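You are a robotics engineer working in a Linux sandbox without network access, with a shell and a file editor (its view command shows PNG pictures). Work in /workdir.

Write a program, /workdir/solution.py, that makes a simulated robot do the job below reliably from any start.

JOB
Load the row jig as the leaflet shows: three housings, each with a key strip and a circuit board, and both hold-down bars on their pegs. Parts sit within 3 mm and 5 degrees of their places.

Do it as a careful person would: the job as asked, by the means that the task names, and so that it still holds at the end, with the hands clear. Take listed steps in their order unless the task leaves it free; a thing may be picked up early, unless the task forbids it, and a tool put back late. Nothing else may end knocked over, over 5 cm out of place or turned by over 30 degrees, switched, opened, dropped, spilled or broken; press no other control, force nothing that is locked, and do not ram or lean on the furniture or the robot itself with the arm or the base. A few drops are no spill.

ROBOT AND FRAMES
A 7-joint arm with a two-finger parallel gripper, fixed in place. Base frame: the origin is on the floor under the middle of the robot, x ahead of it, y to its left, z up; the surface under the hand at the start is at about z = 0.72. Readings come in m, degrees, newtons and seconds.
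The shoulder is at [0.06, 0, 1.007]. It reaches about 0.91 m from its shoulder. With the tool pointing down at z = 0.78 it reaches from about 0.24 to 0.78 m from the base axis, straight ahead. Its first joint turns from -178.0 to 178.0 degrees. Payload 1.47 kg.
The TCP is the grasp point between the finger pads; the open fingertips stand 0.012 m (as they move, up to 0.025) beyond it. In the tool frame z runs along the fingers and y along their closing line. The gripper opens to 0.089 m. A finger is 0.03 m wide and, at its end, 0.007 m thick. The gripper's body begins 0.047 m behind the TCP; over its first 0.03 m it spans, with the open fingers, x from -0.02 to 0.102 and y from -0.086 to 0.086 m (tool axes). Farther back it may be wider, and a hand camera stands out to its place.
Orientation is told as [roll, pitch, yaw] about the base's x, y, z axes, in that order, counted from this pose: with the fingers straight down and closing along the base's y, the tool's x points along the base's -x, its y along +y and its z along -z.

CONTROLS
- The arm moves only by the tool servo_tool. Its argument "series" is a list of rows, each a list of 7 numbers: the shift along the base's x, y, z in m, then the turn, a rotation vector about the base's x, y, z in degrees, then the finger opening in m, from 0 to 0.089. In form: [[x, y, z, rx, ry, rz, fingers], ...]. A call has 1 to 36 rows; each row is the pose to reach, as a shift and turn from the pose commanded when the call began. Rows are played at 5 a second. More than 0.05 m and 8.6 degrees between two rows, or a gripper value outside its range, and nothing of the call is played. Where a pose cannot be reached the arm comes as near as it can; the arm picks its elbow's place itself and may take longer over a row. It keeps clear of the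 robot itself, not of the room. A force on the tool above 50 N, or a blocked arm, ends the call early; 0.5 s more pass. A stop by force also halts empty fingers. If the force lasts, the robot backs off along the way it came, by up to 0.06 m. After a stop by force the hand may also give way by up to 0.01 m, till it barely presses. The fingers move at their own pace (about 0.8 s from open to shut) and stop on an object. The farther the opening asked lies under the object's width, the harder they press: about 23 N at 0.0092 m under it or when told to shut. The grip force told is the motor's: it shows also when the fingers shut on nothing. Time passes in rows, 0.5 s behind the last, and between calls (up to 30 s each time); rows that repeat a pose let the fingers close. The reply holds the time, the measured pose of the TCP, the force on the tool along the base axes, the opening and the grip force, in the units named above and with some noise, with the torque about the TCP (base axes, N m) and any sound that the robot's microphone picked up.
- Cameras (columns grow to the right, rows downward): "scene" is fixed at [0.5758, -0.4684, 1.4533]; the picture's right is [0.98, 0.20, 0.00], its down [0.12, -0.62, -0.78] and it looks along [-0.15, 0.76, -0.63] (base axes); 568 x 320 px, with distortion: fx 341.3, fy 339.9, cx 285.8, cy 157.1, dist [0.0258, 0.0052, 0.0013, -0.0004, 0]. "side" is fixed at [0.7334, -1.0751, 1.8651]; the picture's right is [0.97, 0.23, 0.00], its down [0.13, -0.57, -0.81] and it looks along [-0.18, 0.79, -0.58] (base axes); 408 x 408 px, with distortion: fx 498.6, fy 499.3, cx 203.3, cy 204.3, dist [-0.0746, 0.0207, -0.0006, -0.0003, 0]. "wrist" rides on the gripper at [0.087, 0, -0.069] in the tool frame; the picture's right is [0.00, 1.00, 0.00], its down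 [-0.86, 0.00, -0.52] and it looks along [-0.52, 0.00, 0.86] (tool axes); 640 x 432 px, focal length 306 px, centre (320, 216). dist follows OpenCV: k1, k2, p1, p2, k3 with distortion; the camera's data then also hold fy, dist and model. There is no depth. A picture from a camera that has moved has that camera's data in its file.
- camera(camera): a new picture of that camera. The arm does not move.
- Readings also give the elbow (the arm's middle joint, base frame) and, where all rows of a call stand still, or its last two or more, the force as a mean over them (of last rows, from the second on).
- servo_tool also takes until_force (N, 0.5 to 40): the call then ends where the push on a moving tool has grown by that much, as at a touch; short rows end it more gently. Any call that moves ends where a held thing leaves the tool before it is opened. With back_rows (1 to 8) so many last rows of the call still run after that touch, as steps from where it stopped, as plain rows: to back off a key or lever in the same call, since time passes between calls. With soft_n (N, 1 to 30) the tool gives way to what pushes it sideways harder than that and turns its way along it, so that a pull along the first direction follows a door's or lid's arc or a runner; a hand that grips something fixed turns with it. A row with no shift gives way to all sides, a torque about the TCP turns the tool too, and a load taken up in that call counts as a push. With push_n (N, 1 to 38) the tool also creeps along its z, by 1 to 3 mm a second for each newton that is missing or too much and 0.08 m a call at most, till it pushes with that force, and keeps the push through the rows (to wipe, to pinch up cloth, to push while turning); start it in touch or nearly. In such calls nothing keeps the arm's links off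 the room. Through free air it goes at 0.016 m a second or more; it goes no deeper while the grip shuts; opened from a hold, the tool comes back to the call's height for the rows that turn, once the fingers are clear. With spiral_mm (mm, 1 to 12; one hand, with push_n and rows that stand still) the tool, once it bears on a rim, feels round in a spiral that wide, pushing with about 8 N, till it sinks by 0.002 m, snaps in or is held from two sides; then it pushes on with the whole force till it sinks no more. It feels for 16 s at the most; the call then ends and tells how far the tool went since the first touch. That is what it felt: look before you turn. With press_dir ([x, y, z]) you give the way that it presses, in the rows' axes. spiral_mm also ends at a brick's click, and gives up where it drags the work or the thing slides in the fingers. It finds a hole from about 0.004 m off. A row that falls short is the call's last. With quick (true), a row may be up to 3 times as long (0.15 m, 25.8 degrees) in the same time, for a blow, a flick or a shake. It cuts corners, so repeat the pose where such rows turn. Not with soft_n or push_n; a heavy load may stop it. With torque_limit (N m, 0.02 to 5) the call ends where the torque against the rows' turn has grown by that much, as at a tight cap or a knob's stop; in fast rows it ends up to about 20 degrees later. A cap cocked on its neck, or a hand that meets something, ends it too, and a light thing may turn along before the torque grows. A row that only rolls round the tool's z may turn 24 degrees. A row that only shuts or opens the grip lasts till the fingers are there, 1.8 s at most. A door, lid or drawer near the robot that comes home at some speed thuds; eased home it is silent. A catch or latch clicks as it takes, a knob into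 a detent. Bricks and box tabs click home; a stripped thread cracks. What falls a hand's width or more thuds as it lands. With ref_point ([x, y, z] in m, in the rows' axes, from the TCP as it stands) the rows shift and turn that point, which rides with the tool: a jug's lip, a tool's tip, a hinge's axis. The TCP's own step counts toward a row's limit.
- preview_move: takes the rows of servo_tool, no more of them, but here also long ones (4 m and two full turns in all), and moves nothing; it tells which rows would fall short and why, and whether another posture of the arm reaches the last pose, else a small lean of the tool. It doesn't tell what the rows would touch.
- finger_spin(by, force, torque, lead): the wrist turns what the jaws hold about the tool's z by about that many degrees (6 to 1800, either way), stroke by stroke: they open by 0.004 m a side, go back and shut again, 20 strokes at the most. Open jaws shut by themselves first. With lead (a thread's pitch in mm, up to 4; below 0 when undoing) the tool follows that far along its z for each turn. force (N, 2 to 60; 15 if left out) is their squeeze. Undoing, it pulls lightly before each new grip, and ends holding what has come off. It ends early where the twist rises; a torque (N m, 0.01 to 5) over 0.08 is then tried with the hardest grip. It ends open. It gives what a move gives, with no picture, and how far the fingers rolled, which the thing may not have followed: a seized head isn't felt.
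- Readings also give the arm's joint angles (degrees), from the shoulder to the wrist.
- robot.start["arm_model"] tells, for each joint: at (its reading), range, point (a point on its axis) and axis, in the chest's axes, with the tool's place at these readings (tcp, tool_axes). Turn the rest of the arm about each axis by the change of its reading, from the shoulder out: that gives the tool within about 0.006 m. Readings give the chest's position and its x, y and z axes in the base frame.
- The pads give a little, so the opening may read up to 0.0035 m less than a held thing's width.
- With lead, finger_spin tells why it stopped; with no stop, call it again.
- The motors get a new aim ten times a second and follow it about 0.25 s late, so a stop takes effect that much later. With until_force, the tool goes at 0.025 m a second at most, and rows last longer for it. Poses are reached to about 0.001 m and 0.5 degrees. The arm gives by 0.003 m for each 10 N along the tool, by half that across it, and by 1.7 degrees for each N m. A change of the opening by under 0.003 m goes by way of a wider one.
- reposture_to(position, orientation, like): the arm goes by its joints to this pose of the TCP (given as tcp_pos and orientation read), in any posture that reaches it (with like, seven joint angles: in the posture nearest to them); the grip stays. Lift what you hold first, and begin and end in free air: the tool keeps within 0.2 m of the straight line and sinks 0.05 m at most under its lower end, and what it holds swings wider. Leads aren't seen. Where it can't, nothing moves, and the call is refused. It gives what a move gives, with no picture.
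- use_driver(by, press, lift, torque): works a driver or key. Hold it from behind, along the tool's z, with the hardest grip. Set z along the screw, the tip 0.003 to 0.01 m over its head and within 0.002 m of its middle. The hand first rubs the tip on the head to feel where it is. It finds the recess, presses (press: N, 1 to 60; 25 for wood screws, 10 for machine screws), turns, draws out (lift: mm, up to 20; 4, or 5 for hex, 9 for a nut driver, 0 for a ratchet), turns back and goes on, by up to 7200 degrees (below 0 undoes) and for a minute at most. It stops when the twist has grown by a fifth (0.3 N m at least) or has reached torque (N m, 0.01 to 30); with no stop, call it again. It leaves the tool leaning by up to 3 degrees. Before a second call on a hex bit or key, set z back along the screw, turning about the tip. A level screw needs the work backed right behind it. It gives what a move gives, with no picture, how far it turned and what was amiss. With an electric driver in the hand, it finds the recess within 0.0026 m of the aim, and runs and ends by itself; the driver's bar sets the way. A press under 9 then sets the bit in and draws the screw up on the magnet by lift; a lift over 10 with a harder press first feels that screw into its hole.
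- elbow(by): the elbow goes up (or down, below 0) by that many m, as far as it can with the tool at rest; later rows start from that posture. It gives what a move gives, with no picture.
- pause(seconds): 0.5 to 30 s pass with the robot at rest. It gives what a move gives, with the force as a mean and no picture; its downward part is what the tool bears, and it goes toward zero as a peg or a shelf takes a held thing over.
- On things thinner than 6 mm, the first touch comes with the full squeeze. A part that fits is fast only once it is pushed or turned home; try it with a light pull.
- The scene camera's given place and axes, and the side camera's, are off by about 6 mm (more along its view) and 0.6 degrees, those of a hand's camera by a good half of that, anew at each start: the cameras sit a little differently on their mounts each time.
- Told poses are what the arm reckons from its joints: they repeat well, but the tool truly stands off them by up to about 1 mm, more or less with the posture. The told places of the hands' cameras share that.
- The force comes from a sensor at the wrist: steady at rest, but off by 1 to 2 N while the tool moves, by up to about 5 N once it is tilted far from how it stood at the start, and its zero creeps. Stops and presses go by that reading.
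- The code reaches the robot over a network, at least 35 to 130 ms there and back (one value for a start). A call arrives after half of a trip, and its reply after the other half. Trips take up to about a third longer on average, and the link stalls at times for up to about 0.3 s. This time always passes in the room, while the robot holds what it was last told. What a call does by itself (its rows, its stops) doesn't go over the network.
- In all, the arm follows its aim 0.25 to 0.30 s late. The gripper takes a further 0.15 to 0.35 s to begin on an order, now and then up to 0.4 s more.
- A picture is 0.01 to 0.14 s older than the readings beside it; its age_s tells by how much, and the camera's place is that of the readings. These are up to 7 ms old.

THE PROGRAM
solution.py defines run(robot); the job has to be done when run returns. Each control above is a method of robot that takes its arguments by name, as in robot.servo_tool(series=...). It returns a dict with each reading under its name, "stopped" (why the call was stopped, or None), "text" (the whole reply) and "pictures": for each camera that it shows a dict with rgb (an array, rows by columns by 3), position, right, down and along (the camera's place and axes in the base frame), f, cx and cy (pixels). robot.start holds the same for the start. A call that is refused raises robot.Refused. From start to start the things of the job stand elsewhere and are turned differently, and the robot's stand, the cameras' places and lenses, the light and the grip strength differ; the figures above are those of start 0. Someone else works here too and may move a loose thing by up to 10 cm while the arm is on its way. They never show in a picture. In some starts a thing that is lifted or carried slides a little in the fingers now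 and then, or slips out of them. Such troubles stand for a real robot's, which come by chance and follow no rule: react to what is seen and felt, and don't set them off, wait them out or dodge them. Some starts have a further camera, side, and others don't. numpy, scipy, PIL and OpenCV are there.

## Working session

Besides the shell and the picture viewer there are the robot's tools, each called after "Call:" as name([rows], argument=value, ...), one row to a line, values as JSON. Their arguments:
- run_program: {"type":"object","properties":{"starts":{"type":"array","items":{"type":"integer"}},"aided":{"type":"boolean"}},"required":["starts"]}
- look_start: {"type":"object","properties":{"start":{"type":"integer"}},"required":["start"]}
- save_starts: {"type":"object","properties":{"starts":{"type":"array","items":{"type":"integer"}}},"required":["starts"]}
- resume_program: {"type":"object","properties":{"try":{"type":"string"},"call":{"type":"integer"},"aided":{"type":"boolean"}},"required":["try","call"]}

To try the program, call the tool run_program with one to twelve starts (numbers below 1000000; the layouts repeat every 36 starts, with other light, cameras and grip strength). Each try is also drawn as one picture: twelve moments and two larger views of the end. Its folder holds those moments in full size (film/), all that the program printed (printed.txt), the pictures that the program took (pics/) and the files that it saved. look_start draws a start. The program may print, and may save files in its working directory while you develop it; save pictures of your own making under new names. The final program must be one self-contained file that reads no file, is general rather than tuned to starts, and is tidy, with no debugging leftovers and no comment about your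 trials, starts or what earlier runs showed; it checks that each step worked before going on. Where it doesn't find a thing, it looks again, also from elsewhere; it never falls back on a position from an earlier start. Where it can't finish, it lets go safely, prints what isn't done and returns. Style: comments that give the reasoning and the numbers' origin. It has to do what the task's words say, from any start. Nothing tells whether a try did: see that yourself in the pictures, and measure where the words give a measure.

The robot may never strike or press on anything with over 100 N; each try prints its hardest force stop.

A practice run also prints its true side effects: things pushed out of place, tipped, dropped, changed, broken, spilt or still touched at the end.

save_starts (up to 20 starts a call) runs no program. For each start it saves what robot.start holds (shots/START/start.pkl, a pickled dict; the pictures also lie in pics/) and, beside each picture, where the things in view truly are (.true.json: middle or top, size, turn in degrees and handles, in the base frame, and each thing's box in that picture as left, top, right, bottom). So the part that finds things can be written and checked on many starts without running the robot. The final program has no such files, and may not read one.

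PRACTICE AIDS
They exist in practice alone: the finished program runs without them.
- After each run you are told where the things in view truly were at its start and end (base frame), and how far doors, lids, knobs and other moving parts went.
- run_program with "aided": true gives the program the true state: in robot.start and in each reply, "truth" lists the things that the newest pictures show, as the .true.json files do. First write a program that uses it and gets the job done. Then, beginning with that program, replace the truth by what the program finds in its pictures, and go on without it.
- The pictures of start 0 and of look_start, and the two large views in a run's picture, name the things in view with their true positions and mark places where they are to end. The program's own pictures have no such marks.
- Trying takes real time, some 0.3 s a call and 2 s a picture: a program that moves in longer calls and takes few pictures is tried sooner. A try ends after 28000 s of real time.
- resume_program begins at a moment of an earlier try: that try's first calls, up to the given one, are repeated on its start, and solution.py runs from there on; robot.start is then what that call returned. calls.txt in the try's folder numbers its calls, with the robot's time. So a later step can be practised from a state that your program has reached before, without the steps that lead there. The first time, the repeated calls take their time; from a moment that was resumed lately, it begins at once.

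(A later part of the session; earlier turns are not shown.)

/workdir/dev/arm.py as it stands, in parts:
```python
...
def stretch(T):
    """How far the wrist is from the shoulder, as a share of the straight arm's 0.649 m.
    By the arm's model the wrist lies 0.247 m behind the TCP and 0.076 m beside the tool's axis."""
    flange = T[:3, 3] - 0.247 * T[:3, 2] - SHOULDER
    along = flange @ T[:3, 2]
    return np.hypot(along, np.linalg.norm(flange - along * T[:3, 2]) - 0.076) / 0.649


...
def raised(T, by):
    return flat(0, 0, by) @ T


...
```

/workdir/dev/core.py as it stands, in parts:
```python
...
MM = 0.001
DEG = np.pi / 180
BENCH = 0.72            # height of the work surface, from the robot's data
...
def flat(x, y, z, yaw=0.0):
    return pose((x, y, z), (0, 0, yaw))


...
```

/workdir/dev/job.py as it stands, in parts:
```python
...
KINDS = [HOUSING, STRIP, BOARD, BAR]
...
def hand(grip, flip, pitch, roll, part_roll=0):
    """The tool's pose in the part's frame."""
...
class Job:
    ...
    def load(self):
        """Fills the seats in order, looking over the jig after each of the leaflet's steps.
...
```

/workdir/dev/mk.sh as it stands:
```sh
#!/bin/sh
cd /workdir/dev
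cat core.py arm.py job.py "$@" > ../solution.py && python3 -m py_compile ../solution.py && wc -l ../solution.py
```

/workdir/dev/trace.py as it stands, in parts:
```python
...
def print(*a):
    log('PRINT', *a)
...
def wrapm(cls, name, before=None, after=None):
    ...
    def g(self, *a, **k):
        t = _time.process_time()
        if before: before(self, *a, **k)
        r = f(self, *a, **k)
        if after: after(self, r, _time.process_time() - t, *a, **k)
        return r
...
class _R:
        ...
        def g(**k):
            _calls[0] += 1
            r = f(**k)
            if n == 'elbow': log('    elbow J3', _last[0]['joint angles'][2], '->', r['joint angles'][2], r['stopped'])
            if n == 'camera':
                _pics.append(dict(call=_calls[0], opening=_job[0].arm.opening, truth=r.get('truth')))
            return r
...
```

Call:
resume_program(try="053_start317", call=258)

```text
start 317: the program ran to its end; ended at 588 s after 115 calls; force stops 0; side effects: none; picture: runs/054_start317/film.png
truly, at the start (base frame, m): control panel housing middle [0.084, 0.584, 0.735], turned -41.0 degrees; rubber key strip middle [0.632, 0.313, 0.735], turned -47.0 degrees; display circuit board middle [0.477, 0.167, 0.738], turned -48.0 degrees; control panel housing middle [0.165, 0.653, 0.735], turned -47.0 degrees; rubber key strip middle [0.658, 0.334, 0.735], turned -48.0 degrees; display circuit board middle [0.534, 0.22, 0.738], turned -46.0 degrees; control panel housing middle [0.318, 0.796, 0.735], turned 29.0 degrees; rubber key strip middle [0.684, 0.355, 0.735], turned -47.0 degrees; display circuit board middle [0.591, 0.273, 0.738], turned -48.0 degrees; hold-down bar middle [0.685, 0.136, 0.735], turned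 -29.0 degrees; hold-down bar middle [0.797, 0.072, 0.735], turned -42.0 degrees; foam parts rest middle [0.571, 0.253, 0.727], turned -47.0 degrees
truly, at the end (base frame, m): control panel housing middle [0.327, 0.369, 0.745], turned -45.0 degrees; rubber key strip middle [0.341, 0.384, 0.737], turned -45.0 degrees; display circuit board middle [0.477, 0.167, 0.738], turned -48.0 degrees; control panel housing middle [0.39, 0.431, 0.745], turned -45.0 degrees; rubber key strip middle [0.405, 0.446, 0.737], turned -45.0 degrees; display circuit board middle [0.534, 0.22, 0.738], turned -46.0 degrees; control panel housing middle [0.452, 0.494, 0.745], turned -45.0 degrees; rubber key strip middle [0.084, 0.585, 0.724], turned -86.0 degrees; display circuit board middle [0.591, 0.273, 0.738], turned -48.0 degrees; hold-down bar middle [0.685, 0.136, 0.735], turned -29.0 degrees; hold-down bar middle [0.797, 0.072, 0.735], turned -42.0 degrees; leaflet middle [0.609, 0.619, 0.853], turned -45.0 degrees
truly, parts that move: mailer left inner wall turns from 90 (shut) to 0 (open) degrees: 0 at the start, 0 to 0 on the way, 0 at the end; mailer left wall top turns from 90 (shut) to 0 (open) degrees: 0 at the start, 0 to 0 on the way, 0 at the end
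['[115] PRINT Not in place: front key strip, middle key strip, back key strip, front circuit board, middle circuit board, back circuit board, left hold-down bar, right hold-down bar.\n']
```

```bash
cd /workdir/runs; cut -c1-260 054_start317/log.txt
```

```text
[1]     elbow J3 33.0 -> 33.0 None
[6]     elbow J3 30.3 -> 30.3 None
[11]     elbow J3 41.4 -> 41.4 None
[14]     elbow J3 47.4 -> 22.5 None
[17]     elbow J3 35.6 -> 35.6 None
[20]     elbow J3 37.2 -> 37.2 None
[22] jig True 389.2 431.7 720.0 0.0 -0.0 -45.0 fix -0.8 0.8 0.8 0.2 -0.1 0.2 [3.73 3.67 3.67] cpu 1.4
[22] sweep False
[23]     elbow J3 57.2 -> 33.4 None
[26]     elbow J3 45.6 -> 26.6 None
[36]   scan housing cpu 7.3 ['(0.2 88.0 9.8 0.7 0.0 -0.2)', '(-0.2 -88.4 10.4 0.1 -0.0 0.0)', '(0.7 -0.2 10.4 0.4 -0.1 0.1)']
[36]   scan key strip cpu 0.8 []
[36]   scan circuit board cpu 3.5 ['(252.1 -47.6 15.7 -0.6 -0.7 -0.8)', '(255.0 30.6 16.1 -1.4 0.1 -2.8)', '(249.4 -125.1 17.0 1.1 -0.4 -3.1)']
[36]   scan hold-down bar cpu 2.3 ['(542.9 33.6 -0.4 1.0 0.2 93.3)', '(418.1 -0.4 -0.4 0.3 0.3 105.9)', '(0.9 -144.6 4.6 -12.2 3.3 -1.8)']
[36] FILL front housing t 452.8
[36] DONE front housing -0.2 -0.4 0.2 0.1 -0.0 0.0
[36] FILL middle housing t 452.8
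[36] DONE middle housing 0.7 -0.2 0.2 0.4 -0.1 0.1
[36] FILL back housing t 452.8
[36] DONE back housing 0.2 -0.0 -0.4 0.7 0.0 -0.2
[36] FILL front key strip t 452.8
[36] sweep True
[39]     elbow J3 -46.6 -> -30.5 None
[60]     elbow J3 38.9 -> 22.2 None
[62]   scan key strip cpu 4.2 []
[62] sweep True
[85]     elbow J3 -55.5 -> -48.7 None
[87]   scan key strip cpu 4.3 []
[87] sweep True
[88]     elbow J3 -36.6 -> -27.1 None
[91]     elbow J3 -43.3 -> -30.4 None
[112]     elbow J3 58.2 -> 33.8 None
[114]   scan key strip cpu 5.0 []
[115] PRINT Not in place: front key strip, middle key strip, back key strip, front circuit board, middle circuit board, back circuit board, left hold-down bar, right hold-down bar.
[115] end t 588.3 cpu 31
```

```bash
cd /workdir/dev; cat > gain317.py <<'E'

def _g(s, r, t): s.arm.gain = np.array([1.202, 1.205, 1.367])
wrapm(Job, 'find_jig', after=_g)
E
./mk.sh trace.py gain317.py
```

```text
1448 ../solution.py
```

Call:
resume_program(try="053_start317", call=258)

```text
start 317: the program ran to its end; ended at 758 s after 253 calls; force stops 0; side effects: none; picture: runs/055_start317/film.png
truly, at the start (base frame, m): control panel housing middle [0.084, 0.584, 0.735], turned -41.0 degrees; rubber key strip middle [0.632, 0.313, 0.735], turned -47.0 degrees; display circuit board middle [0.477, 0.167, 0.738], turned -48.0 degrees; control panel housing middle [0.165, 0.653, 0.735], turned -47.0 degrees; rubber key strip middle [0.658, 0.334, 0.735], turned -48.0 degrees; display circuit board middle [0.534, 0.22, 0.738], turned -46.0 degrees; control panel housing middle [0.318, 0.796, 0.735], turned 29.0 degrees; rubber key strip middle [0.684, 0.355, 0.735], turned -47.0 degrees; display circuit board middle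 [0.591, 0.273, 0.738], turned -48.0 degrees; hold-down bar middle [0.685, 0.136, 0.735], turned -29.0 degrees; hold-down bar middle [0.797, 0.072, 0.735], turned -42.0 degrees; foam parts rest middle [0.571, 0.253, 0.727], turned -47.0 degrees
truly, at the end (base frame, m): control panel housing middle [0.327, 0.369, 0.745], turned -45.0 degrees; rubber key strip middle [0.341, 0.384, 0.737], turned -45.0 degrees; display circuit board middle [0.327, 0.371, 0.747], turned -44.0 degrees; control panel housing middle [0.39, 0.431, 0.745], turned -45.0 degrees; display circuit board middle [0.453, 0.496, 0.747], turned -45.0 degrees; control panel housing middle [0.452, 0.494, 0.745], turned -45.0 degrees; rubber key strip middle [0.466, 0.509, 0.737], turned -45.0 degrees; display circuit board middle [0.39, 0.432, 0.747], turned -45.0 degrees; hold-down bar middle [0.323, 0.497, 0.765], turned -45.0 degrees; hold-down bar middle [0.455, 0.365, 0.765], turned -45.0 degrees; leaflet middle [0.609, 0.619, 0.853], turned -45.0 degrees; foam parts rest middle [0.571, 0.253, 0.727], turned -47.0 degrees
truly, parts that move: mailer left inner wall turns from 90 (shut) to 0 (open) degrees: 0 at the start, 0 to 0 on the way, 0 at the end; mailer left wall top turns from 90 (shut) to 0 (open) degrees: 0 at the start, 0 to 0 on the way, 0 at the end; mailer left outer wall turns from 90 (shut) to 0 (open) degrees: 0 at the start, 0 to 0 on the way, 0 at the end; mailer left back ear turns from 90 (shut) to 0 (open) degrees: 0 at the start, 0 to 0 on the way, 0 at the end; mailer left lid wing turns from 90 (shut) to 0 (open) degrees: 0 at the start, 0 to 0 on the way, 0 at the end
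['[253] PRINT The jig is loaded.\n']
```

```bash
cd /workdir/dev; cp job.py job_v8.py; ./mk.sh trace.py
```

```text
1445 ../solution.py
```

Call:
run_program(starts=[317,340,343,346,349,352,355,358,353,333,342,351])

```text
start 317: the program ran to its end; ended at 327 s after 243 calls; force stops 0; side effects: none; picture: runs/056_start317/film.png
truly, at the start (base frame, m): control panel housing middle [0.084, 0.584, 0.735], turned -41.0 degrees; rubber key strip middle [0.632, 0.313, 0.735], turned -47.0 degrees; display circuit board middle [0.477, 0.167, 0.738], turned -48.0 degrees; control panel housing middle [0.165, 0.653, 0.735], turned -47.0 degrees; rubber key strip middle [0.658, 0.334, 0.735], turned -48.0 degrees; display circuit board middle [0.534, 0.22, 0.738], turned -46.0 degrees; control panel housing middle [0.318, 0.796, 0.735], turned 29.0 degrees; rubber key strip middle [0.684, 0.355, 0.735], turned -47.0 degrees; display circuit board middle [0.591, 0.273, 0.738], turned -48.0 degrees; hold-down bar middle [0.685, 0.136, 0.735], turned -29.0 degrees; hold-down bar middle [0.797, 0.072, 0.735], turned -42.0 degrees; foam parts rest middle [0.571, 0.253, 0.727], turned -47.0 degrees
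truly, at the end (base frame, m): control panel housing middle [0.327, 0.369, 0.745], turned -45.0 degrees; rubber key strip middle [0.632, 0.313, 0.735], turned -47.0 degrees; display circuit board middle [0.477, 0.167, 0.738], turned -48.0 degrees; control panel housing middle [0.389, 0.431, 0.745], turned -45.0 degrees; rubber key strip middle [0.658, 0.334, 0.735], turned -48.0 degrees; display circuit board middle [0.534, 0.22, 0.738], turned -46.0 degrees; control panel housing middle [0.282, 0.868, 0.735], turned 29.0 degrees; rubber key strip middle [0.684, 0.355, 0.735], turned -47.0 degrees; display circuit board middle [0.591, 0.273, 0.738], turned -48.0 degrees; hold-down bar middle [0.685, 0.136, 0.735], turned -29.0 degrees; hold-down bar middle [0.797, 0.072, 0.735], turned -42.0 degrees
truly, parts that move: mailer left inner wall turns from 90 (shut) to 0 (open) degrees: 0 at the start, 0 to 0 on the way, 0 at the end
['[243] PRINT Not in place: back housing, front key strip, middle key strip, back key strip, front circuit board, middle circuit board, back circuit board, left hold-down bar, right hold-down bar.\n']

start 340: the program ran to its end; ended at 618 s after 440 calls; force stops 0; side effects: none; picture: runs/056_start340/film.png
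truly, at the start (base frame, m): control panel housing middle [0.01, 0.509, 0.735], turned -35.0 degrees; rubber key strip middle [0.569, 0.244, 0.735], turned -44.0 degrees; display circuit board middle [0.42, 0.093, 0.738], turned -46.0 degrees; control panel housing middle [0.115, 0.585, 0.735], turned -46.0 degrees; rubber key strip middle [0.594, 0.266, 0.735], turned -46.0 degrees; display circuit board middle [0.475, 0.148, 0.738], turned -44.0 degrees; control panel housing middle [0.168, 0.682, 0.735], turned -42.0 degrees; rubber key strip middle [0.619, 0.288, 0.735], turned -45.0 degrees; display circuit board middle [0.53, 0.203, 0.738], turned -46.0 degrees; hold-down bar middle [0.58, 0.095, 0.735], turned -46.0 degrees; hold-down bar middle [0.648, -0.006, 0.735], turned 162.0 degrees; foam parts rest middle [0.511, 0.182, 0.727], turned -45.0 degrees
truly, at the end (base frame, m): control panel housing middle [0.319, 0.361, 0.745], turned -45.0 degrees; rubber key strip middle [0.271, 0.315, 0.737], turned -46.0 degrees; display circuit board middle [0.257, 0.302, 0.747], turned -45.0 degrees; control panel housing middle [0.257, 0.3, 0.745], turned -45.0 degrees; rubber key strip middle [0.335, 0.376, 0.737], turned -45.0 degrees; display circuit board middle [0.381, 0.426, 0.747], turned -44.0 degrees; control panel housing middle [0.381, 0.423, 0.745], turned -45.0 degrees; rubber key strip middle [0.396, 0.438, 0.737], turned -45.0 degrees; display circuit board middle [0.319, 0.364, 0.747], turned -45.0 degrees; hold-down bar middle [0.253, 0.426, 0.765], turned -45.0 degrees; hold-down bar middle [0.384, 0.294, 0.765], turned 135.0 degrees; leaflet middle [0.501, 0.598, 0.853], turned -45.0 degrees; foam parts rest middle [0.511, 0.182, 0.727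], turned -45.0 degrees
truly, parts that move: mailer left inner wall turns from 90 (shut) to 0 (open) degrees: 0 at the start, 0 to 0 on the way, 0 at the end; mailer left wall top turns from 90 (shut) to 0 (open) degrees: 0 at the start, 0 to 0 on the way, 0 at the end
['[440] PRINT The jig is loaded.\n']

start 343: the program ran to its end; ended at 519 s after 374 calls; force stops 0; side effects: none; picture: runs/056_start343/film.png
truly, at the start (base frame, m): control panel housing middle [0.0, 0.513, 0.735], turned -43.0 degrees; rubber key strip middle [0.562, 0.247, 0.735], turned -46.0 degrees; display circuit board middle [0.408, 0.101, 0.738], turned -48.0 degrees; control panel housing middle [0.11, 0.586, 0.735], turned -48.0 degrees; rubber key strip middle [0.588, 0.269, 0.735], turned -47.0 degrees; display circuit board middle [0.465, 0.154, 0.738], turned -46.0 degrees; control panel housing middle [0.172, 0.691, 0.735], turned -45.0 degrees; rubber key strip middle [0.614, 0.29, 0.735], turned -46.0 degrees; display circuit board middle [0.522, 0.208, 0.738], turned -47.0 degrees; hold-down bar middle [0.578, 0.092, 0.735], turned -46.0 degrees; hold-down bar middle [0.657, 0.003, 0.735], turned 157.0 degrees; foam parts rest middle [0.502, 0.188, 0.727], turned -47.0 degrees; leaflet middle [0.528, 0.562, 0.853], turned -45.0 degrees
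truly, at the end (base frame, m): control panel housing middle [0.319, 0.361, 0.745], turned -45.0 degrees; rubber key strip middle [0.273, 0.314, 0.737], turned -45.0 degrees; display circuit board middle [0.258, 0.299, 0.747], turned -45.0 degrees; control panel housing middle [0.257, 0.299, 0.745], turned -45.0 degrees; rubber key strip middle [0.334, 0.376, 0.737], turned -45.0 degrees; display circuit board middle [0.319, 0.362, 0.747], turned -45.0 degrees; control panel housing middle [0.381, 0.424, 0.745], turned -45.0 degrees; rubber key strip middle [0.396, 0.439, 0.737], turned -45.0 degrees; display circuit board middle [0.381, 0.426, 0.747], turned -45.0 degrees; hold-down bar middle [0.252, 0.426, 0.765], turned -45.0 degrees; hold-down bar middle [0.385, 0.294, 0.765], turned 135.0 degrees; leaflet middle [0.528, 0.562, 0.853], turned -45.0 degrees; foam parts rest middle [0.502, 0.188, 0.727], turned -47.0 degrees
truly, parts that move: mailer left inner wall turns from 90 (shut) to 0 (open) degrees: 0 at the start, 0 to 0 on the way, 0 at the end; mailer left wall top turns from 90 (shut) to 0 (open) degrees: 0 at the start, 0 to 0 on the way, 0 at the end
['[374] PRINT The jig is loaded.\n']

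start 346: the program ran to its end; ended at 736 s after 494 calls; force stops 0; side effects: none; picture: runs/056_start346/film.png
truly, at the start (base frame, m): control panel housing middle [0.316, 0.298, 0.735], turned 86.0 degrees; rubber key strip middle [0.529, -0.278, 0.735], turned -92.0 degrees; display circuit board middle [0.317, -0.27, 0.738], turned -93.0 degrees; control panel housing middle [0.44, 0.297, 0.735], turned -91.0 degrees; rubber key strip middle [0.562, -0.281, 0.735], turned -93.0 degrees; display circuit board middle [0.395, -0.273, 0.738], turned -91.0 degrees; control panel housing middle [0.554, 0.295, 0.735], turned 98.0 degrees; rubber key strip middle [0.596, -0.284, 0.735], turned -92.0 degrees; display circuit board middle [0.473, -0.276, 0.738], turned -93.0 degrees; hold-down bar middle [0.413, -0.399, 0.735], turned -91.0 degrees; hold-down bar middle [0.415, -0.528, 0.735], turned -79.0 degrees; leaflet middle [0.731, -0.012, 0.853], turned -90.0 degrees
truly, at the end (base frame, m): control panel housing middle [0.342, -0.02, 0.745], turned -90.0 degrees; rubber key strip middle [0.363, -0.02, 0.737], turned -90.0 degrees; display circuit board middle [0.344, -0.019, 0.747], turned -90.0 degrees; control panel housing middle [0.43, -0.02, 0.745], turned -90.0 degrees; rubber key strip middle [0.45, -0.021, 0.737], turned -90.0 degrees; display circuit board middle [0.431, -0.02, 0.747], turned -89.0 degrees; control panel housing middle [0.519, -0.02, 0.745], turned -90.0 degrees; rubber key strip middle [0.54, -0.019, 0.737], turned -90.0 degrees; display circuit board middle [0.52, -0.019, 0.747], turned -91.0 degrees; hold-down bar middle [0.43, 0.073, 0.765], turned -90.0 degrees; hold-down bar middle [0.429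, -0.113, 0.765], turned -90.0 degrees; leaflet middle [0.731, -0.012, 0.853], turned -90.0 degrees; foam parts rest middle [0.444, -0.276, 0.727], turned -92.0 degrees
truly, parts that move: mailer left inner wall turns from 90 (shut) to 0 (open) degrees: 0 at the start, 0 to 0 on the way, 0 at the end; mailer left outer wall turns from 90 (shut) to 0 (open) degrees: 0 at the start, 0 to 0 on the way, 0 at the end; mailer left wall top turns from 90 (shut) to 0 (open) degrees: 0 at the start, 0 to 0 on the way, 0 at the end
['[494] PRINT The jig is loaded.\n']

start 349: the program ran to its end; ended at 700 s after 493 calls; force stops 0; side effects: none; picture: runs/056_start349/film.png
truly, at the start (base frame, m): control panel housing middle [0.08, 0.436, 0.735], turned -40.0 degrees; rubber key strip middle [0.63, 0.172, 0.735], turned -46.0 degrees; display circuit board middle [0.477, 0.024, 0.738], turned -47.0 degrees; control panel housing middle [0.142, 0.517, 0.735], turned -45.0 degrees; rubber key strip middle [0.655, 0.194, 0.735], turned -47.0 degrees; display circuit board middle [0.534, 0.078, 0.738], turned -45.0 degrees; control panel housing middle [0.273, 0.598, 0.735], turned -44.0 degrees; rubber key strip middle [0.681, 0.215, 0.735], turned -46.0 degrees; display circuit board middle [0.59, 0.132, 0.738], turned -47.0 degrees; hold-down bar middle [0.683, 0.042, 0.735], turned -45.0 degrees; hold-down bar middle [0.736, -0.026, 0.735], turned 155.0 degrees
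truly, at the end (base frame, m): control panel housing middle [0.327, 0.229, 0.745], turned -45.0 degrees; rubber key strip middle [0.341, 0.245, 0.737], turned -45.0 degrees; display circuit board middle [0.328, 0.231, 0.747], turned -45.0 degrees; control panel housing middle [0.452, 0.353, 0.745], turned -45.0 degrees; rubber key strip middle [0.403, 0.307, 0.737], turned -45.0 degrees; display circuit board middle [0.452, 0.355, 0.747], turned -46.0 degrees; control panel housing middle [0.389, 0.291, 0.745], turned -45.0 degrees; rubber key strip middle [0.467, 0.368, 0.737], turned -45.0 degrees; display circuit board middle [0.39, 0.294, 0.747], turned -45.0 degrees; hold-down bar middle [0.323, 0.356, 0.765], turned -45.0 degrees; hold-down bar middle [0.454, 0.224, 0.765], turned 135.0 degrees; leaflet middle [0.601, 0.492, 0.853], turned -45.0 degrees; foam parts rest middle [0.57, 0.112, 0.727], turned -46.0 degrees
truly, parts that move: mailer left inner wall turns from 90 (shut) to 0 (open) degrees: 0 at the start, 0 to 0 on the way, 0 at the end; mailer left wall top turns from 90 (shut) to 0 (open) degrees: 0 at the start, 0 to 0 on the way, 0 at the end
['[493] PRINT The jig is loaded.\n']

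start 352: the program ran to its end; ended at 690 s after 492 calls; force stops 0; side effects: none; picture: runs/056_start352/film.png
truly, at the start (base frame, m): control panel housing middle [0.088, 0.494, 0.735], turned -40.0 degrees; rubber key strip middle [0.661, 0.22, 0.735], turned -48.0 degrees; display circuit board middle [0.502, 0.079, 0.738], turned -50.0 degrees; control panel housing middle [0.143, 0.59, 0.735], turned -47.0 degrees; rubber key strip middle [0.688, 0.24, 0.735], turned -49.0 degrees; display circuit board middle [0.561, 0.13, 0.738], turned -48.0 degrees; control panel housing middle [0.252, 0.649, 0.735], turned -44.0 degrees; rubber key strip middle [0.714, 0.261, 0.735], turned -48.0 degrees; display circuit board middle [0.619, 0.182, 0.738], turned -49.0 degrees; hold-down bar middle [0.754, 0.022, 0.735], turned 142.0 degrees; hold-down bar middle [0.688, 0.058, 0.735], turned -39.0 degrees; foam parts rest middle [0.598, 0.162, 0.727], turned -49.0 degrees
truly, at the end (base frame, m): control panel housing middle [0.327, 0.299, 0.745], turned -45.0 degrees; rubber key strip middle [0.342, 0.314, 0.737], turned -45.0 degrees; display circuit board middle [0.326, 0.301, 0.747], turned -45.0 degrees; control panel housing middle [0.452, 0.423, 0.745], turned -45.0 degrees; rubber key strip middle [0.404, 0.377, 0.737], turned -45.0 degrees; display circuit board middle [0.39, 0.364, 0.747], turned -45.0 degrees; control panel housing middle [0.389, 0.362, 0.745], turned -45.0 degrees; rubber key strip middle [0.466, 0.439, 0.737], turned -45.0 degrees; display circuit board middle [0.452, 0.425, 0.747], turned -46.0 degrees; hold-down bar middle [0.455, 0.295, 0.765], turned 135.0 degrees; hold-down bar middle [0.323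, 0.427, 0.765], turned -45.0 degrees; leaflet middle [0.538, 0.591, 0.853], turned -43.0 degrees; foam parts rest middle [0.598, 0.162, 0.727], turned -49.0 degrees
truly, parts that move: mailer left inner wall turns from 90 (shut) to 0 (open) degrees: 0 at the start, 0 to 0 on the way, 0 at the end; mailer left wall top turns from 90 (shut) to 0 (open) degrees: 0 at the start, 0 to 0 on the way, 0 at the end
['[492] PRINT The jig is loaded.\n']

start 355: the program ran to its end; ended at 855 s after 641 calls; force stops 0; side effects: none; picture: runs/056_start355/film.png
truly, at the start (base frame, m): control panel housing middle [0.071, 0.506, 0.735], turned -57.0 degrees; rubber key strip middle [0.635, 0.24, 0.735], turned -44.0 degrees; display circuit board middle [0.487, 0.088, 0.738], turned -46.0 degrees; control panel housing middle [0.168, 0.585, 0.735], turned -45.0 degrees; rubber key strip middle [0.66, 0.263, 0.735], turned -45.0 degrees; display circuit board middle [0.542, 0.144, 0.738], turned -43.0 degrees; control panel housing middle [0.23, 0.678, 0.735], turned -48.0 degrees; rubber key strip middle [0.685, 0.285, 0.735], turned -44.0 degrees; display circuit board middle [0.597, 0.199, 0.738], turned -45.0 degrees; hold-down bar middle [0.647, 0.07, 0.735], turned -51.0 degrees; hold-down bar middle [0.751, 0.028, 0.735], turned -42.0 degrees; foam parts rest middle [0.577, 0.178, 0.727], turned -45.0 degrees; leaflet middle [0.552, 0.597, 0.853], turned -42.0 degrees
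truly, at the end (base frame, m): control panel housing middle [0.39, 0.36, 0.745], turned -45.0 degrees; rubber key strip middle [0.343, 0.314, 0.737], turned -45.0 degrees; display circuit board middle [0.452, 0.426, 0.747], turned -44.0 degrees; control panel housing middle [0.328, 0.299, 0.745], turned -45.0 degrees; rubber key strip middle [0.405, 0.375, 0.737], turned -46.0 degrees; display circuit board middle [0.329, 0.302, 0.747], turned -45.0 degrees; control panel housing middle [0.451, 0.424, 0.745], turned -45.0 degrees; rubber key strip middle [0.466, 0.439, 0.737], turned -45.0 degrees; display circuit board middle [0.39, 0.362, 0.747], turned -44.0 degrees; hold-down bar middle [0.323, 0.426, 0.765], turned -45.0 degrees; hold-down bar middle [0.455, 0.294, 0.765], turned -45.0 degrees; leaflet middle [0.552, 0.597, 0.853], turned -42.0 degrees; foam parts rest middle [0.577, 0.178, 0.727], turned -45.0 degrees
truly, parts that move: mailer left inner wall turns from 90 (shut) to 0 (open) degrees: 0 at the start, 0 to 0 on the way, 0 at the end; mailer left wall top turns from 90 (shut) to 0 (open) degrees: 0 at the start, 0 to 0 on the way, 0 at the end
['[641] PRINT The jig is loaded.\n']

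start 358: the program ran to its end; ended at 533 s after 381 calls; force stops 0; side effects: none; picture: runs/056_start358/film.png
truly, at the start (base frame, m): control panel housing middle [0.014, 0.572, 0.735], turned -36.0 degrees; rubber key strip middle [0.569, 0.315, 0.735], turned -44.0 degrees; display circuit board middle [0.42, 0.164, 0.738], turned -46.0 degrees; control panel housing middle [0.101, 0.655, 0.735], turned -49.0 degrees; rubber key strip middle [0.594, 0.337, 0.735], turned -46.0 degrees; display circuit board middle [0.475, 0.219, 0.738], turned -44.0 degrees; control panel housing middle [0.177, 0.75, 0.735], turned -39.0 degrees; rubber key strip middle [0.62, 0.359, 0.735], turned -45.0 degrees; display circuit board middle [0.53, 0.274, 0.738], turned -46.0 degrees; hold-down bar middle [0.59, 0.141, 0.735], turned -45.0 degrees; hold-down bar middle [0.705, 0.068, 0.735], turned -53.0 degrees; foam parts rest middle [0.511, 0.253, 0.727], turned -45.0 degrees
truly, at the end (base frame, m): control panel housing middle [0.257, 0.37, 0.745], turned -45.0 degrees; rubber key strip middle [0.271, 0.384, 0.737], turned -45.0 degrees; display circuit board middle [0.256, 0.371, 0.747], turned -45.0 degrees; control panel housing middle [0.319, 0.432, 0.745], turned -45.0 degrees; rubber key strip middle [0.333, 0.447, 0.737], turned -45.0 degrees; display circuit board middle [0.382, 0.495, 0.747], turned -45.0 degrees; control panel housing middle [0.382, 0.494, 0.745], turned -45.0 degrees; rubber key strip middle [0.397, 0.509, 0.737], turned -45.0 degrees; display circuit board middle [0.32, 0.433, 0.747], turned -45.0 degrees; hold-down bar middle [0.252, 0.497, 0.765], turned -45.0 degrees; hold-down bar middle [0.384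, 0.365, 0.765], turned -45.0 degrees; leaflet middle [0.532, 0.627, 0.853], turned -45.0 degrees; foam parts rest middle [0.511, 0.253, 0.727], turned -45.0 degrees
truly, parts that move: mailer left inner wall turns from 90 (shut) to 0 (open) degrees: 0 at the start, 0 to 0 on the way, 0 at the end; mailer left wall top turns from 90 (shut) to 0 (open) degrees: 0 at the start, 0 to 0 on the way, 0 at the end
['[381] PRINT The jig is loaded.\n']

start 353: the program ran to its end; ended at 695 s after 497 calls; force stops 0; side effects: none; picture: runs/056_start353/film.png
truly, at the start (base frame, m): control panel housing middle [0.084, 0.584, 0.735], turned -41.0 degrees; rubber key strip middle [0.632, 0.313, 0.735], turned -47.0 degrees; display circuit board middle [0.477, 0.167, 0.738], turned -48.0 degrees; control panel housing middle [0.165, 0.653, 0.735], turned -47.0 degrees; rubber key strip middle [0.658, 0.334, 0.735], turned -48.0 degrees; display circuit board middle [0.534, 0.22, 0.738], turned -46.0 degrees; control panel housing middle [0.318, 0.796, 0.735], turned 29.0 degrees; rubber key strip middle [0.684, 0.355, 0.735], turned -47.0 degrees; display circuit board middle [0.591, 0.273, 0.738], turned -48.0 degrees; hold-down bar middle [0.685, 0.136, 0.735], turned -29.0 degrees; hold-down bar middle [0.797, 0.072, 0.735], turned -42.0 degrees; leaflet middle [0.609, 0.619, 0.853], turned -45.0 degrees; foam parts rest middle [0.571, 0.253, 0.727], turned -47.0 degrees
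truly, at the end (base frame, m): control panel housing middle [0.327, 0.369, 0.745], turned -45.0 degrees; rubber key strip middle [0.342, 0.383, 0.737], turned -45.0 degrees; display circuit board middle [0.329, 0.37, 0.747], turned -45.0 degrees; control panel housing middle [0.39, 0.432, 0.745], turned -45.0 degrees; rubber key strip middle [0.405, 0.447, 0.737], turned -45.0 degrees; display circuit board middle [0.392, 0.433, 0.747], turned -45.0 degrees; control panel housing middle [0.452, 0.495, 0.745], turned -45.0 degrees; rubber key strip middle [0.467, 0.51, 0.737], turned -44.0 degrees; display circuit board middle [0.453, 0.496, 0.747], turned -46.0 degrees; hold-down bar middle [0.323, 0.497, 0.765], turned -45.0 degrees; hold-down bar middle [0.455, 0.364, 0.765], turned -45.0 degrees; leaflet middle [0.609, 0.619, 0.853], turned -45.0 degrees; foam parts rest middle [0.571, 0.253, 0.727], turned -47.0 degrees
truly, parts that move: mailer left inner wall turns from 90 (shut) to 0 (open) degrees: 0 at the start, 0 to 0 on the way, 0 at the end; mailer left outer wall turns from 90 (shut) to 0 (open) degrees: 0 at the start, 0 to 0 on the way, 0 at the end; mailer left back ear turns from 90 (shut) to 0 (open) degrees: 0 at the start, 0 to 0 on the way, 0 at the end; mailer left wall top turns from 90 (shut) to 0 (open) degrees: 0 at the start, 0 to 0 on the way, 0 at the end
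['[497] PRINT The jig is loaded.\n']

start 333: the program ran to its end; ended at 574 s after 378 calls; force stops 0; side effects: none; picture: runs/056_start333/film.png
truly, at the start (base frame, m): control panel housing middle [0.142, 0.521, 0.735], turned -50.0 degrees; rubber key strip middle [0.663, 0.265, 0.735], turned -45.0 degrees; display circuit board middle [0.512, 0.116, 0.738], turned -47.0 degrees; control panel housing middle [0.201, 0.618, 0.735], turned -47.0 degrees; rubber key strip middle [0.688, 0.287, 0.735], turned -46.0 degrees; display circuit board middle [0.568, 0.17, 0.738], turned -44.0 degrees; control panel housing middle [0.335, 0.78, 0.735], turned 40.0 degrees; rubber key strip middle [0.713, 0.309, 0.735], turned -45.0 degrees; display circuit board middle [0.623, 0.225, 0.738], turned -46.0 degrees; hold-down bar middle [0.692, 0.142, 0.735], turned -45.0 degrees; hold-down bar middle [0.769, 0.051, 0.735], turned 108.0 degrees
truly, at the end (base frame, m): control panel housing middle [0.363, 0.333, 0.745], turned -45.0 degrees; rubber key strip middle [0.378, 0.348, 0.737], turned -45.0 degrees; display circuit board middle [0.489, 0.459, 0.747], turned -45.0 degrees; control panel housing middle [0.426, 0.396, 0.745], turned -45.0 degrees; rubber key strip middle [0.441, 0.412, 0.737], turned -45.0 degrees; display circuit board middle [0.363, 0.335, 0.747], turned -45.0 degrees; control panel housing middle [0.488, 0.458, 0.745], turned -45.0 degrees; rubber key strip middle [0.503, 0.473, 0.737], turned -45.0 degrees; display circuit board middle [0.425, 0.398, 0.747], turned -45.0 degrees; hold-down bar middle [0.358, 0.462, 0.765], turned -45.0 degrees; hold-down bar middle [0.491, 0.329, 0.765], turned 135.0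 degrees; leaflet middle [0.657, 0.578, 0.853], turned -43.0 degrees; foam parts rest middle [0.604, 0.204, 0.727], turned -45.0 degrees
truly, parts that move: mailer left inner wall turns from 90 (shut) to 0 (open) degrees: 0 at the start, 0 to 0 on the way, 0 at the end; mailer left wall top turns from 90 (shut) to 0 (open) degrees: 0 at the start, 0 to 0 on the way, 0 at the end
['[378] PRINT The jig is loaded.\n']

start 342: the program ran to its end; ended at 711 s after 501 calls; force stops 0; side effects: none; picture: runs/056_start342/film.png
truly, at the start (base frame, m): control panel housing middle [0.083, 0.505, 0.735], turned -42.0 degrees; rubber key strip middle [0.627, 0.236, 0.735], turned -46.0 degrees; display circuit board middle [0.474, 0.089, 0.738], turned -47.0 degrees; control panel housing middle [0.154, 0.579, 0.735], turned -44.0 degrees; rubber key strip middle [0.653, 0.257, 0.735], turned -47.0 degrees; display circuit board middle [0.53, 0.142, 0.738], turned -45.0 degrees; control panel housing middle [0.26, 0.704, 0.735], turned -28.0 degrees; rubber key strip middle [0.678, 0.279, 0.735], turned -46.0 degrees; display circuit board middle [0.587, 0.196, 0.738], turned -47.0 degrees; hold-down bar middle [0.661, 0.088, 0.735], turned -43.0 degrees; hold-down bar middle [0.754, -0.003, 0.735], turned 124.0 degrees; foam parts rest middle [0.567, 0.176, 0.727], turned -46.0 degrees
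truly, at the end (base frame, m): control panel housing middle [0.327, 0.298, 0.745], turned -45.0 degrees; rubber key strip middle [0.342, 0.313, 0.737], turned -45.0 degrees; display circuit board middle [0.452, 0.425, 0.747], turned -45.0 degrees; control panel housing middle [0.39, 0.361, 0.745], turned -45.0 degrees; rubber key strip middle [0.405, 0.376, 0.737], turned -45.0 degrees; display circuit board middle [0.328, 0.299, 0.747], turned -44.0 degrees; control panel housing middle [0.452, 0.423, 0.745], turned -45.0 degrees; rubber key strip middle [0.467, 0.438, 0.737], turned -45.0 degrees; display circuit board middle [0.391, 0.363, 0.747], turned -45.0 degrees; hold-down bar middle [0.322, 0.426, 0.765], turned -45.0 degrees; hold-down bar middle [0.455, 0.294, 0.765], turned 135.0 degrees; leaflet middle [0.628, 0.54, 0.853], turned -45.0 degrees; foam parts rest middle [0.567, 0.176, 0.727], turned -46.0 degrees
truly, parts that move: mailer left inner wall turns from 90 (shut) to 0 (open) degrees: 0 at the start, 0 to 0 on the way, 0 at the end; mailer left wall top turns from 90 (shut) to 0 (open) degrees: 0 at the start, 0 to 0 on the way, 0 at the end
['[501] PRINT The jig is loaded.\n']

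start 351: the program ran to its end; ended at 735 s after 487 calls; force stops 0; side effects: none; picture: runs/056_start351/film.png
truly, at the start (base frame, m): control panel housing middle [0.078, 0.496, 0.735], turned -40.0 degrees; rubber key strip middle [0.632, 0.235, 0.735], turned -47.0 degrees; display circuit board middle [0.475, 0.092, 0.738], turned -49.0 degrees; control panel housing middle [0.173, 0.605, 0.735], turned -44.0 degrees; rubber key strip middle [0.659, 0.256, 0.735], turned -49.0 degrees; display circuit board middle [0.533, 0.144, 0.738], turned -47.0 degrees; control panel housing middle [0.279, 0.654, 0.737], turned -53.0 degrees; rubber key strip middle [0.685, 0.276, 0.735], turned -48.0 degrees; display circuit board middle [0.591, 0.196, 0.738], turned -49.0 degrees; hold-down bar middle [0.652, 0.097, 0.735], turned -45.0 degrees; hold-down bar middle [0.745, 0.041, 0.735], turned -51.0 degrees; foam parts rest middle [0.571, 0.176, 0.727], turned -48.0 degrees
truly, at the end (base frame, m): control panel housing middle [0.328, 0.299, 0.745], turned -45.0 degrees; rubber key strip middle [0.342, 0.314, 0.737], turned -45.0 degrees; display circuit board middle [0.328, 0.302, 0.747], turned -45.0 degrees; control panel housing middle [0.452, 0.423, 0.745], turned -45.0 degrees; rubber key strip middle [0.404, 0.377, 0.737], turned -45.0 degrees; display circuit board middle [0.453, 0.424, 0.747], turned -45.0 degrees; control panel housing middle [0.389, 0.362, 0.745], turned -45.0 degrees; rubber key strip middle [0.466, 0.439, 0.737], turned 135.0 degrees; display circuit board middle [0.39, 0.364, 0.747], turned -45.0 degrees; hold-down bar middle [0.323, 0.427, 0.765], turned -45.0 degrees; hold-down bar middle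 [0.455, 0.295, 0.765], turned -45.0 degrees; leaflet middle [0.6, 0.572, 0.853], turned -45.0 degrees; foam parts rest middle [0.571, 0.176, 0.727], turned -48.0 degrees
truly, parts that move: mailer left inner wall turns from 90 (shut) to 0 (open) degrees: 0 at the start, 0 to 0 on the way, 0 at the end
['[487] PRINT The jig is loaded.\n']
```

```bash
cd /workdir/runs; sed -n '/FILL back housing/,$p' 056_start317/log.txt | cut -c1-200 | head -40; echo; grep -E "FILL|grip \(|PRINT|TURN|turned|LAY|RUB|scan|put " 056_start351/log.txt | sed -n '/FILL back key/,/FILL front circ/p' | cut -c1-170
```

```text
[73] FILL back housing t 119.2
[73]   grip (-307.8 207.6 -1.1 0.1 -0.1 73.5) (-50, 0, 3)   -59.3 -1.4 29.6 -5.8 29.9 177.1 short 0.0 stretch 0.974
[75]       fit 0.10 seen 0.85 (-310.9 216.7 -1.3 -0.1 -0.2 74.4) d 7.8 5.6 -0.2 -0.2 -0.1 0.9
[75] PRINT back housing: it is not where it was
[75] FILL back housing t 123.6
[75]   recheck housing (-307.8 207.6 -1.1 0.1 -0.1 73.5)
[79]     elbow J3 52.2 -> 28.6 None
[83]       fit 0.18 seen 2.49 (-318.3 215.0 -0.5 -2.3 0.2 73.8) d 4.1 12.2 0.6 -2.4 0.3 0.3
[83]   scan housing cpu 5.0 ['(-384.3 231.4 -0.1 0.5 0.2 73.6)']
[83]   inspect  
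[83]   grip (-384.3 231.4 -0.1 0.5 0.2 73.6) (-50, 0, 3)   -59.3 -1.4 29.6 -5.8 29.9 177.1 short 0.0 stretch 1.072
[85]     swing J [89.0, 73.5, -27.4, 27.9, 6.9, 51.3, 44.9]
[88]       fit 0.96 seen 1.00 (-384.9 231.0 -0.1 0.5 0.1 73.6) d -0.5 0.5 -0.0 -0.0 -0.0 0.0
[88] PRINT back housing: the hand does not get to it
[88] FILL back housing t 148.3
[88]   recheck housing (-384.9 231.0 -0.1 0.5 0.1 73.6)
[94]       fit 0.93 seen 1.98 (-384.7 231.1 -0.5 0.4 0.0 73.6) d 0.1 -0.2 -0.4 -0.2 -0.1 -0.1
[94]   scan housing cpu 1.0 ['(-384.7 231.1 -0.5 0.4 0.0 73.6)']
[94]   inspect  
[94]   grip (-384.7 231.1 -0.5 0.4 0.0 73.6) (-50, 0, 3)   -56.4 -1.5 28.6 -5.3 19.9 178.2 short 0.0 stretch 1.102
[96]     swing J [88.5, 72.5, -17.6, 25.7, 0.7, 58.9, 40.2]
[99]       fit 0.92 seen 0.88 (-384.7 231.0 -0.4 0.4 -0.0 73.6) d -0.1 0.0 0.1 0.0 -0.0 0.0
[99] PRINT back housing: the hand does not get to it
[99] FILL back housing t 160.5
[99]   recheck housing (-384.7 231.0 -0.4 0.4 -0.0 73.6)
[105]       fit 0.93 seen 1.96 (-384.7 231.2 -0.3 0.4 -0.1 73.6) d 0.3 0.1 0.1 0.0 -0.1 0.0
[105]   scan housing cpu 1.0 ['(-384.7 231.2 -0.3 0.4 -0.1 73.6)']
[105]   inspect  
[105]   grip (-384.7 231.2 -0.3 0.4 -0.1 73.6) (-25, 0, 3)   -34.3 -1.4 29.6 -5.8 29.9 177.1 short 0.0 stretch 1.095
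[107]     swing J [88.4, 75.1, -20.1, 24.4, 0.7, 55.9, 41.5]
[110]       fit 0.93 seen 0.95 (-384.7 231.0 -0.2 0.4 -0.1 73.6) d -0.2 -0.1 0.1 0.0 0.0 -0.0
[110] PRINT back housing: the hand does not get to it
[110] FILL back housing t 173.5
[110]   recheck housing (-384.7 231.0 -0.2 0.4 -0.1 73.6)
[116]       fit 0.94 seen 1.96 (-384.7 231.0 -0.2 0.5 0.1 73.6) d -0.0 -0.0 0.1 0.1 0.2 0.0
[116]   scan housing cpu 1.0 ['(-384.7 231.0 -0.2 0.5 0.1 73.6)']
[116]   inspect  
[116]   grip (-384.7 231.0 -0.2 0.5 0.1 73.6) (-50, 0, 3)   -59.3 -1.4 29.6 -5.8 29.9 177.1 short 0.0 stretch 1.072
[118]     swing J [89.0, 74.7, -20.2, 23.3, -0.4, 58.4, 45.4]
[121]       fit 0.95 seen 0.94 (-385.0 231.2 0.0 0.5 0.1 73.7) d 0.1 0.4 0.2 0.0 -0.0 0.0

[163] FILL back key strip t 261.0
[163]   grip (268.2 149.6 10.8 3.5 0.3 -2.5) (0, 0, 1.5)   0.0 0.0 26.5 0.0 -0.0 180.0 short 0.0 stretch 0.913
[169] PRINT back key strip: the fingers did not close on it
[169] FILL back key strip t 272.4
[176]   scan key strip cpu 3.7 ['(259.3 118.5 15.4 -55.1 0.1 -0.2)']
[176]   grip (259.3 118.5 15.4 -55.1 0.1 -0.2) (0, 0, 5.5)  (15, 110) 0.0 -16.4 16.9 -55.2 0.0 180.0 short 0.0 stretch 0.893
[182]   TURN from -56 to -50 g 0.0096
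[193]     turned (-325.5 18.5 -0.4 -0.2 -0.1 120.6) [62.4, 40.7, 16.0, 91.1, -13.4, 50.0, 7.7]
[193] FILL back key strip t 326.3
[201]   scan key strip cpu 7.9 ['(-320.6 22.2 0.4 1.3 -1.0 120.7)']
[201]   grip (-320.6 22.2 0.4 -1.3 1.0 -59.3) (0, 0, 1.5)   0.0 0.0 26.5 0.0 -0.0 -0.0 short 0.0 stretch 0.824
[216]   put True 0.0 0.7 15.1 0.1 0.2 0.0
[219] FILL back key strip t 375.3
[232] FILL front circuit board t 390.1
```

View /workdir/runs/056_start317/film.png

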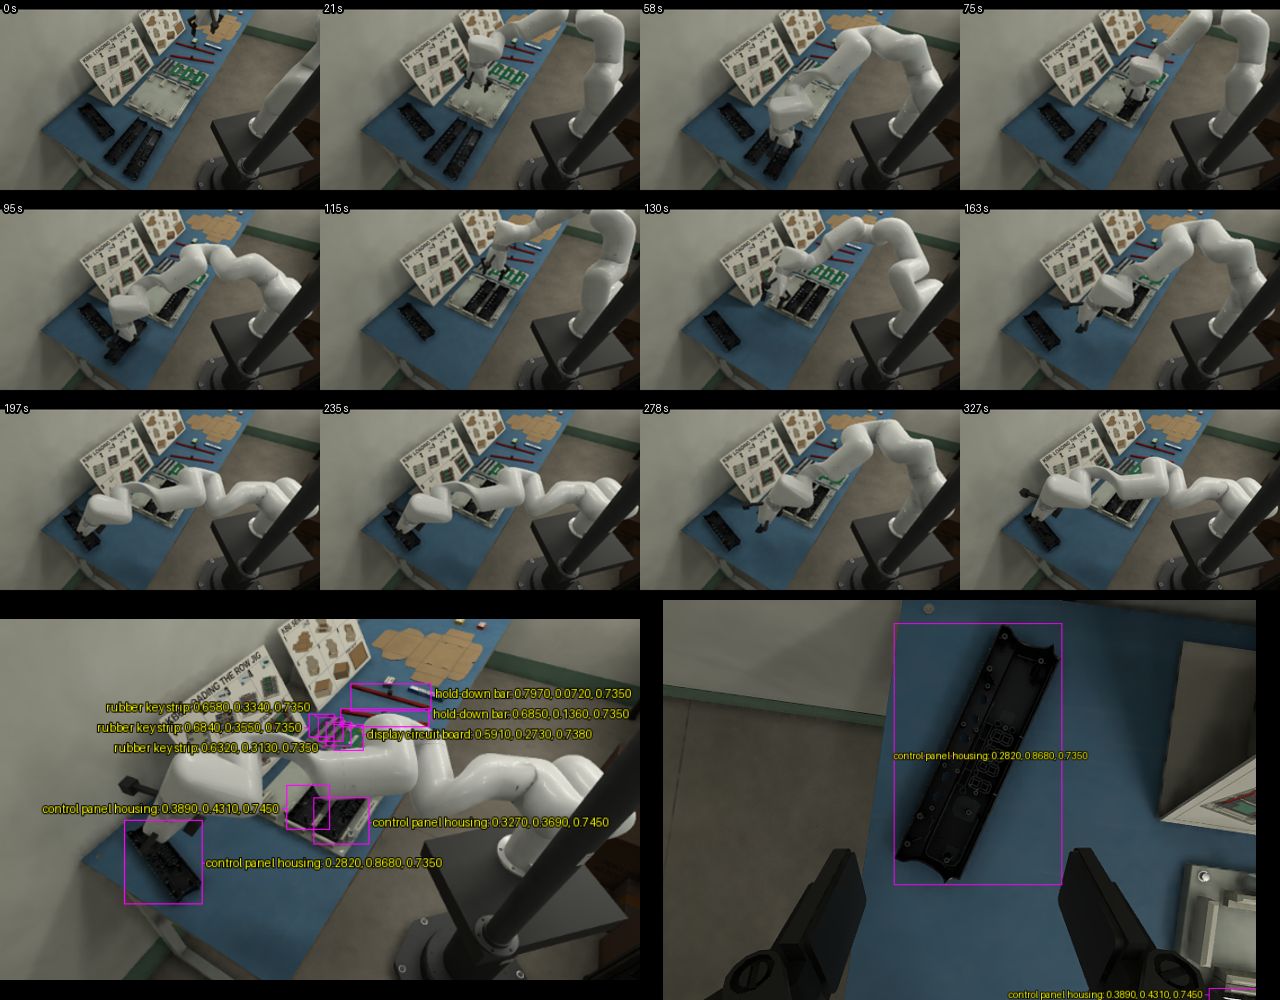

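```bash
cd /workdir/runs; for f in $(ls -d 04[6-9]_*/log.txt 05[0-6]_*/log.txt); do grep -B4 -A9 "key strip: the fingers did not close" $f | grep -E "grip \(|fit |PRINT|scan|STOP" | cut -c1-150 | sed "s|^|${f%%/*} |" | head -6; done | head -70
```

```text
046_start66 [138]   grip (93.0 -85.8 26.4 1.3 -4.3 -0.3) (-15, 0, 1.5)   -15.0 0.0 26.5 0.0 -0.0 180.0 short 0.0 stretch 0.528
046_start66 [140]       fit 0.99 seen 1.00 (93.0 -86.1 26.5 1.3 -4.3 -0.3) d -0.0 -0.4 0.2 0.0 -0.0 0.0
046_start66 [142]     STOP stopped in row 6: the force on the tool changed by as much as was aske F [-0.5, -0.1, 0.8] g 0.0248 J [42.5, 12.6, -16.8, 139.5, -0.2, 
046_start66 [144] PRINT front key strip: the fingers did not close on it
046_start66 [151]       fit 0.86 seen 3.00 (93.3 -79.9 26.5 -18.8 -5.1 -1.0) d 0.3 6.3 -0.2 -20.2 -0.7 -0.7
046_start66 [151]   scan key strip cpu 4.7 ['(266.6 154.2 12.1 2.1 0.7 -0.4)', '(264.2 120.6 11.6 -1.0 -0.1 178.6)', '(607.2 -71.3 8.0 41.1 2.6 86.9)', '(93.3 -80
056_start351 [163]   grip (268.2 149.6 10.8 3.5 0.3 -2.5) (0, 0, 1.5)   0.0 0.0 26.5 0.0 -0.0 180.0 short 0.0 stretch 0.913
056_start351 [165]       fit 0.89 seen 1.00 (268.1 150.1 10.9 3.5 0.3 -2.6) d -0.1 0.6 0.0 -0.0 -0.0 -0.1
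056_start351 [169] PRINT back key strip: the fingers did not close on it
056_start351 [176]       fit 0.20 seen 2.66 (252.6 154.7 -4.4 -2.2 0.8 -2.9) d -15.7 3.0 -15.6 -5.7 0.5 -0.3
056_start351 [176]   scan key strip cpu 3.7 ['(259.3 118.5 15.4 -55.1 0.1 -0.2)']
056_start351 [176]   grip (259.3 118.5 15.4 -55.1 0.1 -0.2) (0, 0, 5.5)  (15, 110) 0.0 -16.4 16.9 -55.2 0.0 180.0 short 0.0 stretch 0.893
```

```bash
cd /workdir/dev; cat > t32.py <<'E'
from pics import *
import json,re
# start places of loose parts over the layouts
rows=[]
for d in sorted(glob.glob('/workdir/shots/*/pics'),key=lambda s:int(s.split('/')[3])):
    seen={}
    for f in glob.glob(d+'/*.true.json'):
        t=json.load(open(f)); t=t if isinstance(t,list) else [v for v in t.values() if isinstance(v,list)][0]
        for x in t:
            if 'middle' in x: seen[(x['name'],tuple(np.round(x['middle'],3)))]=x
    for (n,m),x in seen.items():
        k=[k for k in KINDS if k.name.split()[-1] in n and 'mailer' not in n]
        if k: rows.append((d.split('/')[3],k[0],m,[v for kk,v in x.items() if 'turn' in kk][0]))
def best(kind,T,grips,pitches):
    return min(max(stretch(T@G),stretch(raised(T@G,0.05))) for g in grips for fl in (0,1) for p in pitches for r in (0,-5,5) for G in [hand(g,fl,p*DEG,r*DEG)])
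for kind in KINDS:
    far=sorted([r for r in rows if r[1] is kind],key=lambda r:-np.hypot(r[2][0]-0.06,r[2][1]))[:7]
    for n,_,m,yaw in far:
        az=np.arctan2(m[1],m[0]-0.06); out=[]
        for dist in (0,0.05,0.1):
            T=flat(m[0]+dist*np.cos(az),m[1]+dist*np.sin(az),BENCH+(kind.lies if dist==0 else 0),yaw*DEG)
            G0=[g for g in kind.grips if not g.rolls]
            ends=[G0[0]._replace(x=s*(kind.half[0]/MM-20)) for s in (-1,1)]
            out.append('%.2f/%.2f/%.2f'%(best(kind,T,G0,(-30,0,30)),best(kind,T,G0,(-45,0,45)),best(kind,T,G0+ends,(-45,0,45))))
        print(kind.name,n,'r %.3f off %.0f'%(np.hypot(m[0]-0.06,m[1]),abs((yaw-az/DEG+90)%180-90)),*out)
E
python3 t32.py
```

```text
(no output)
```

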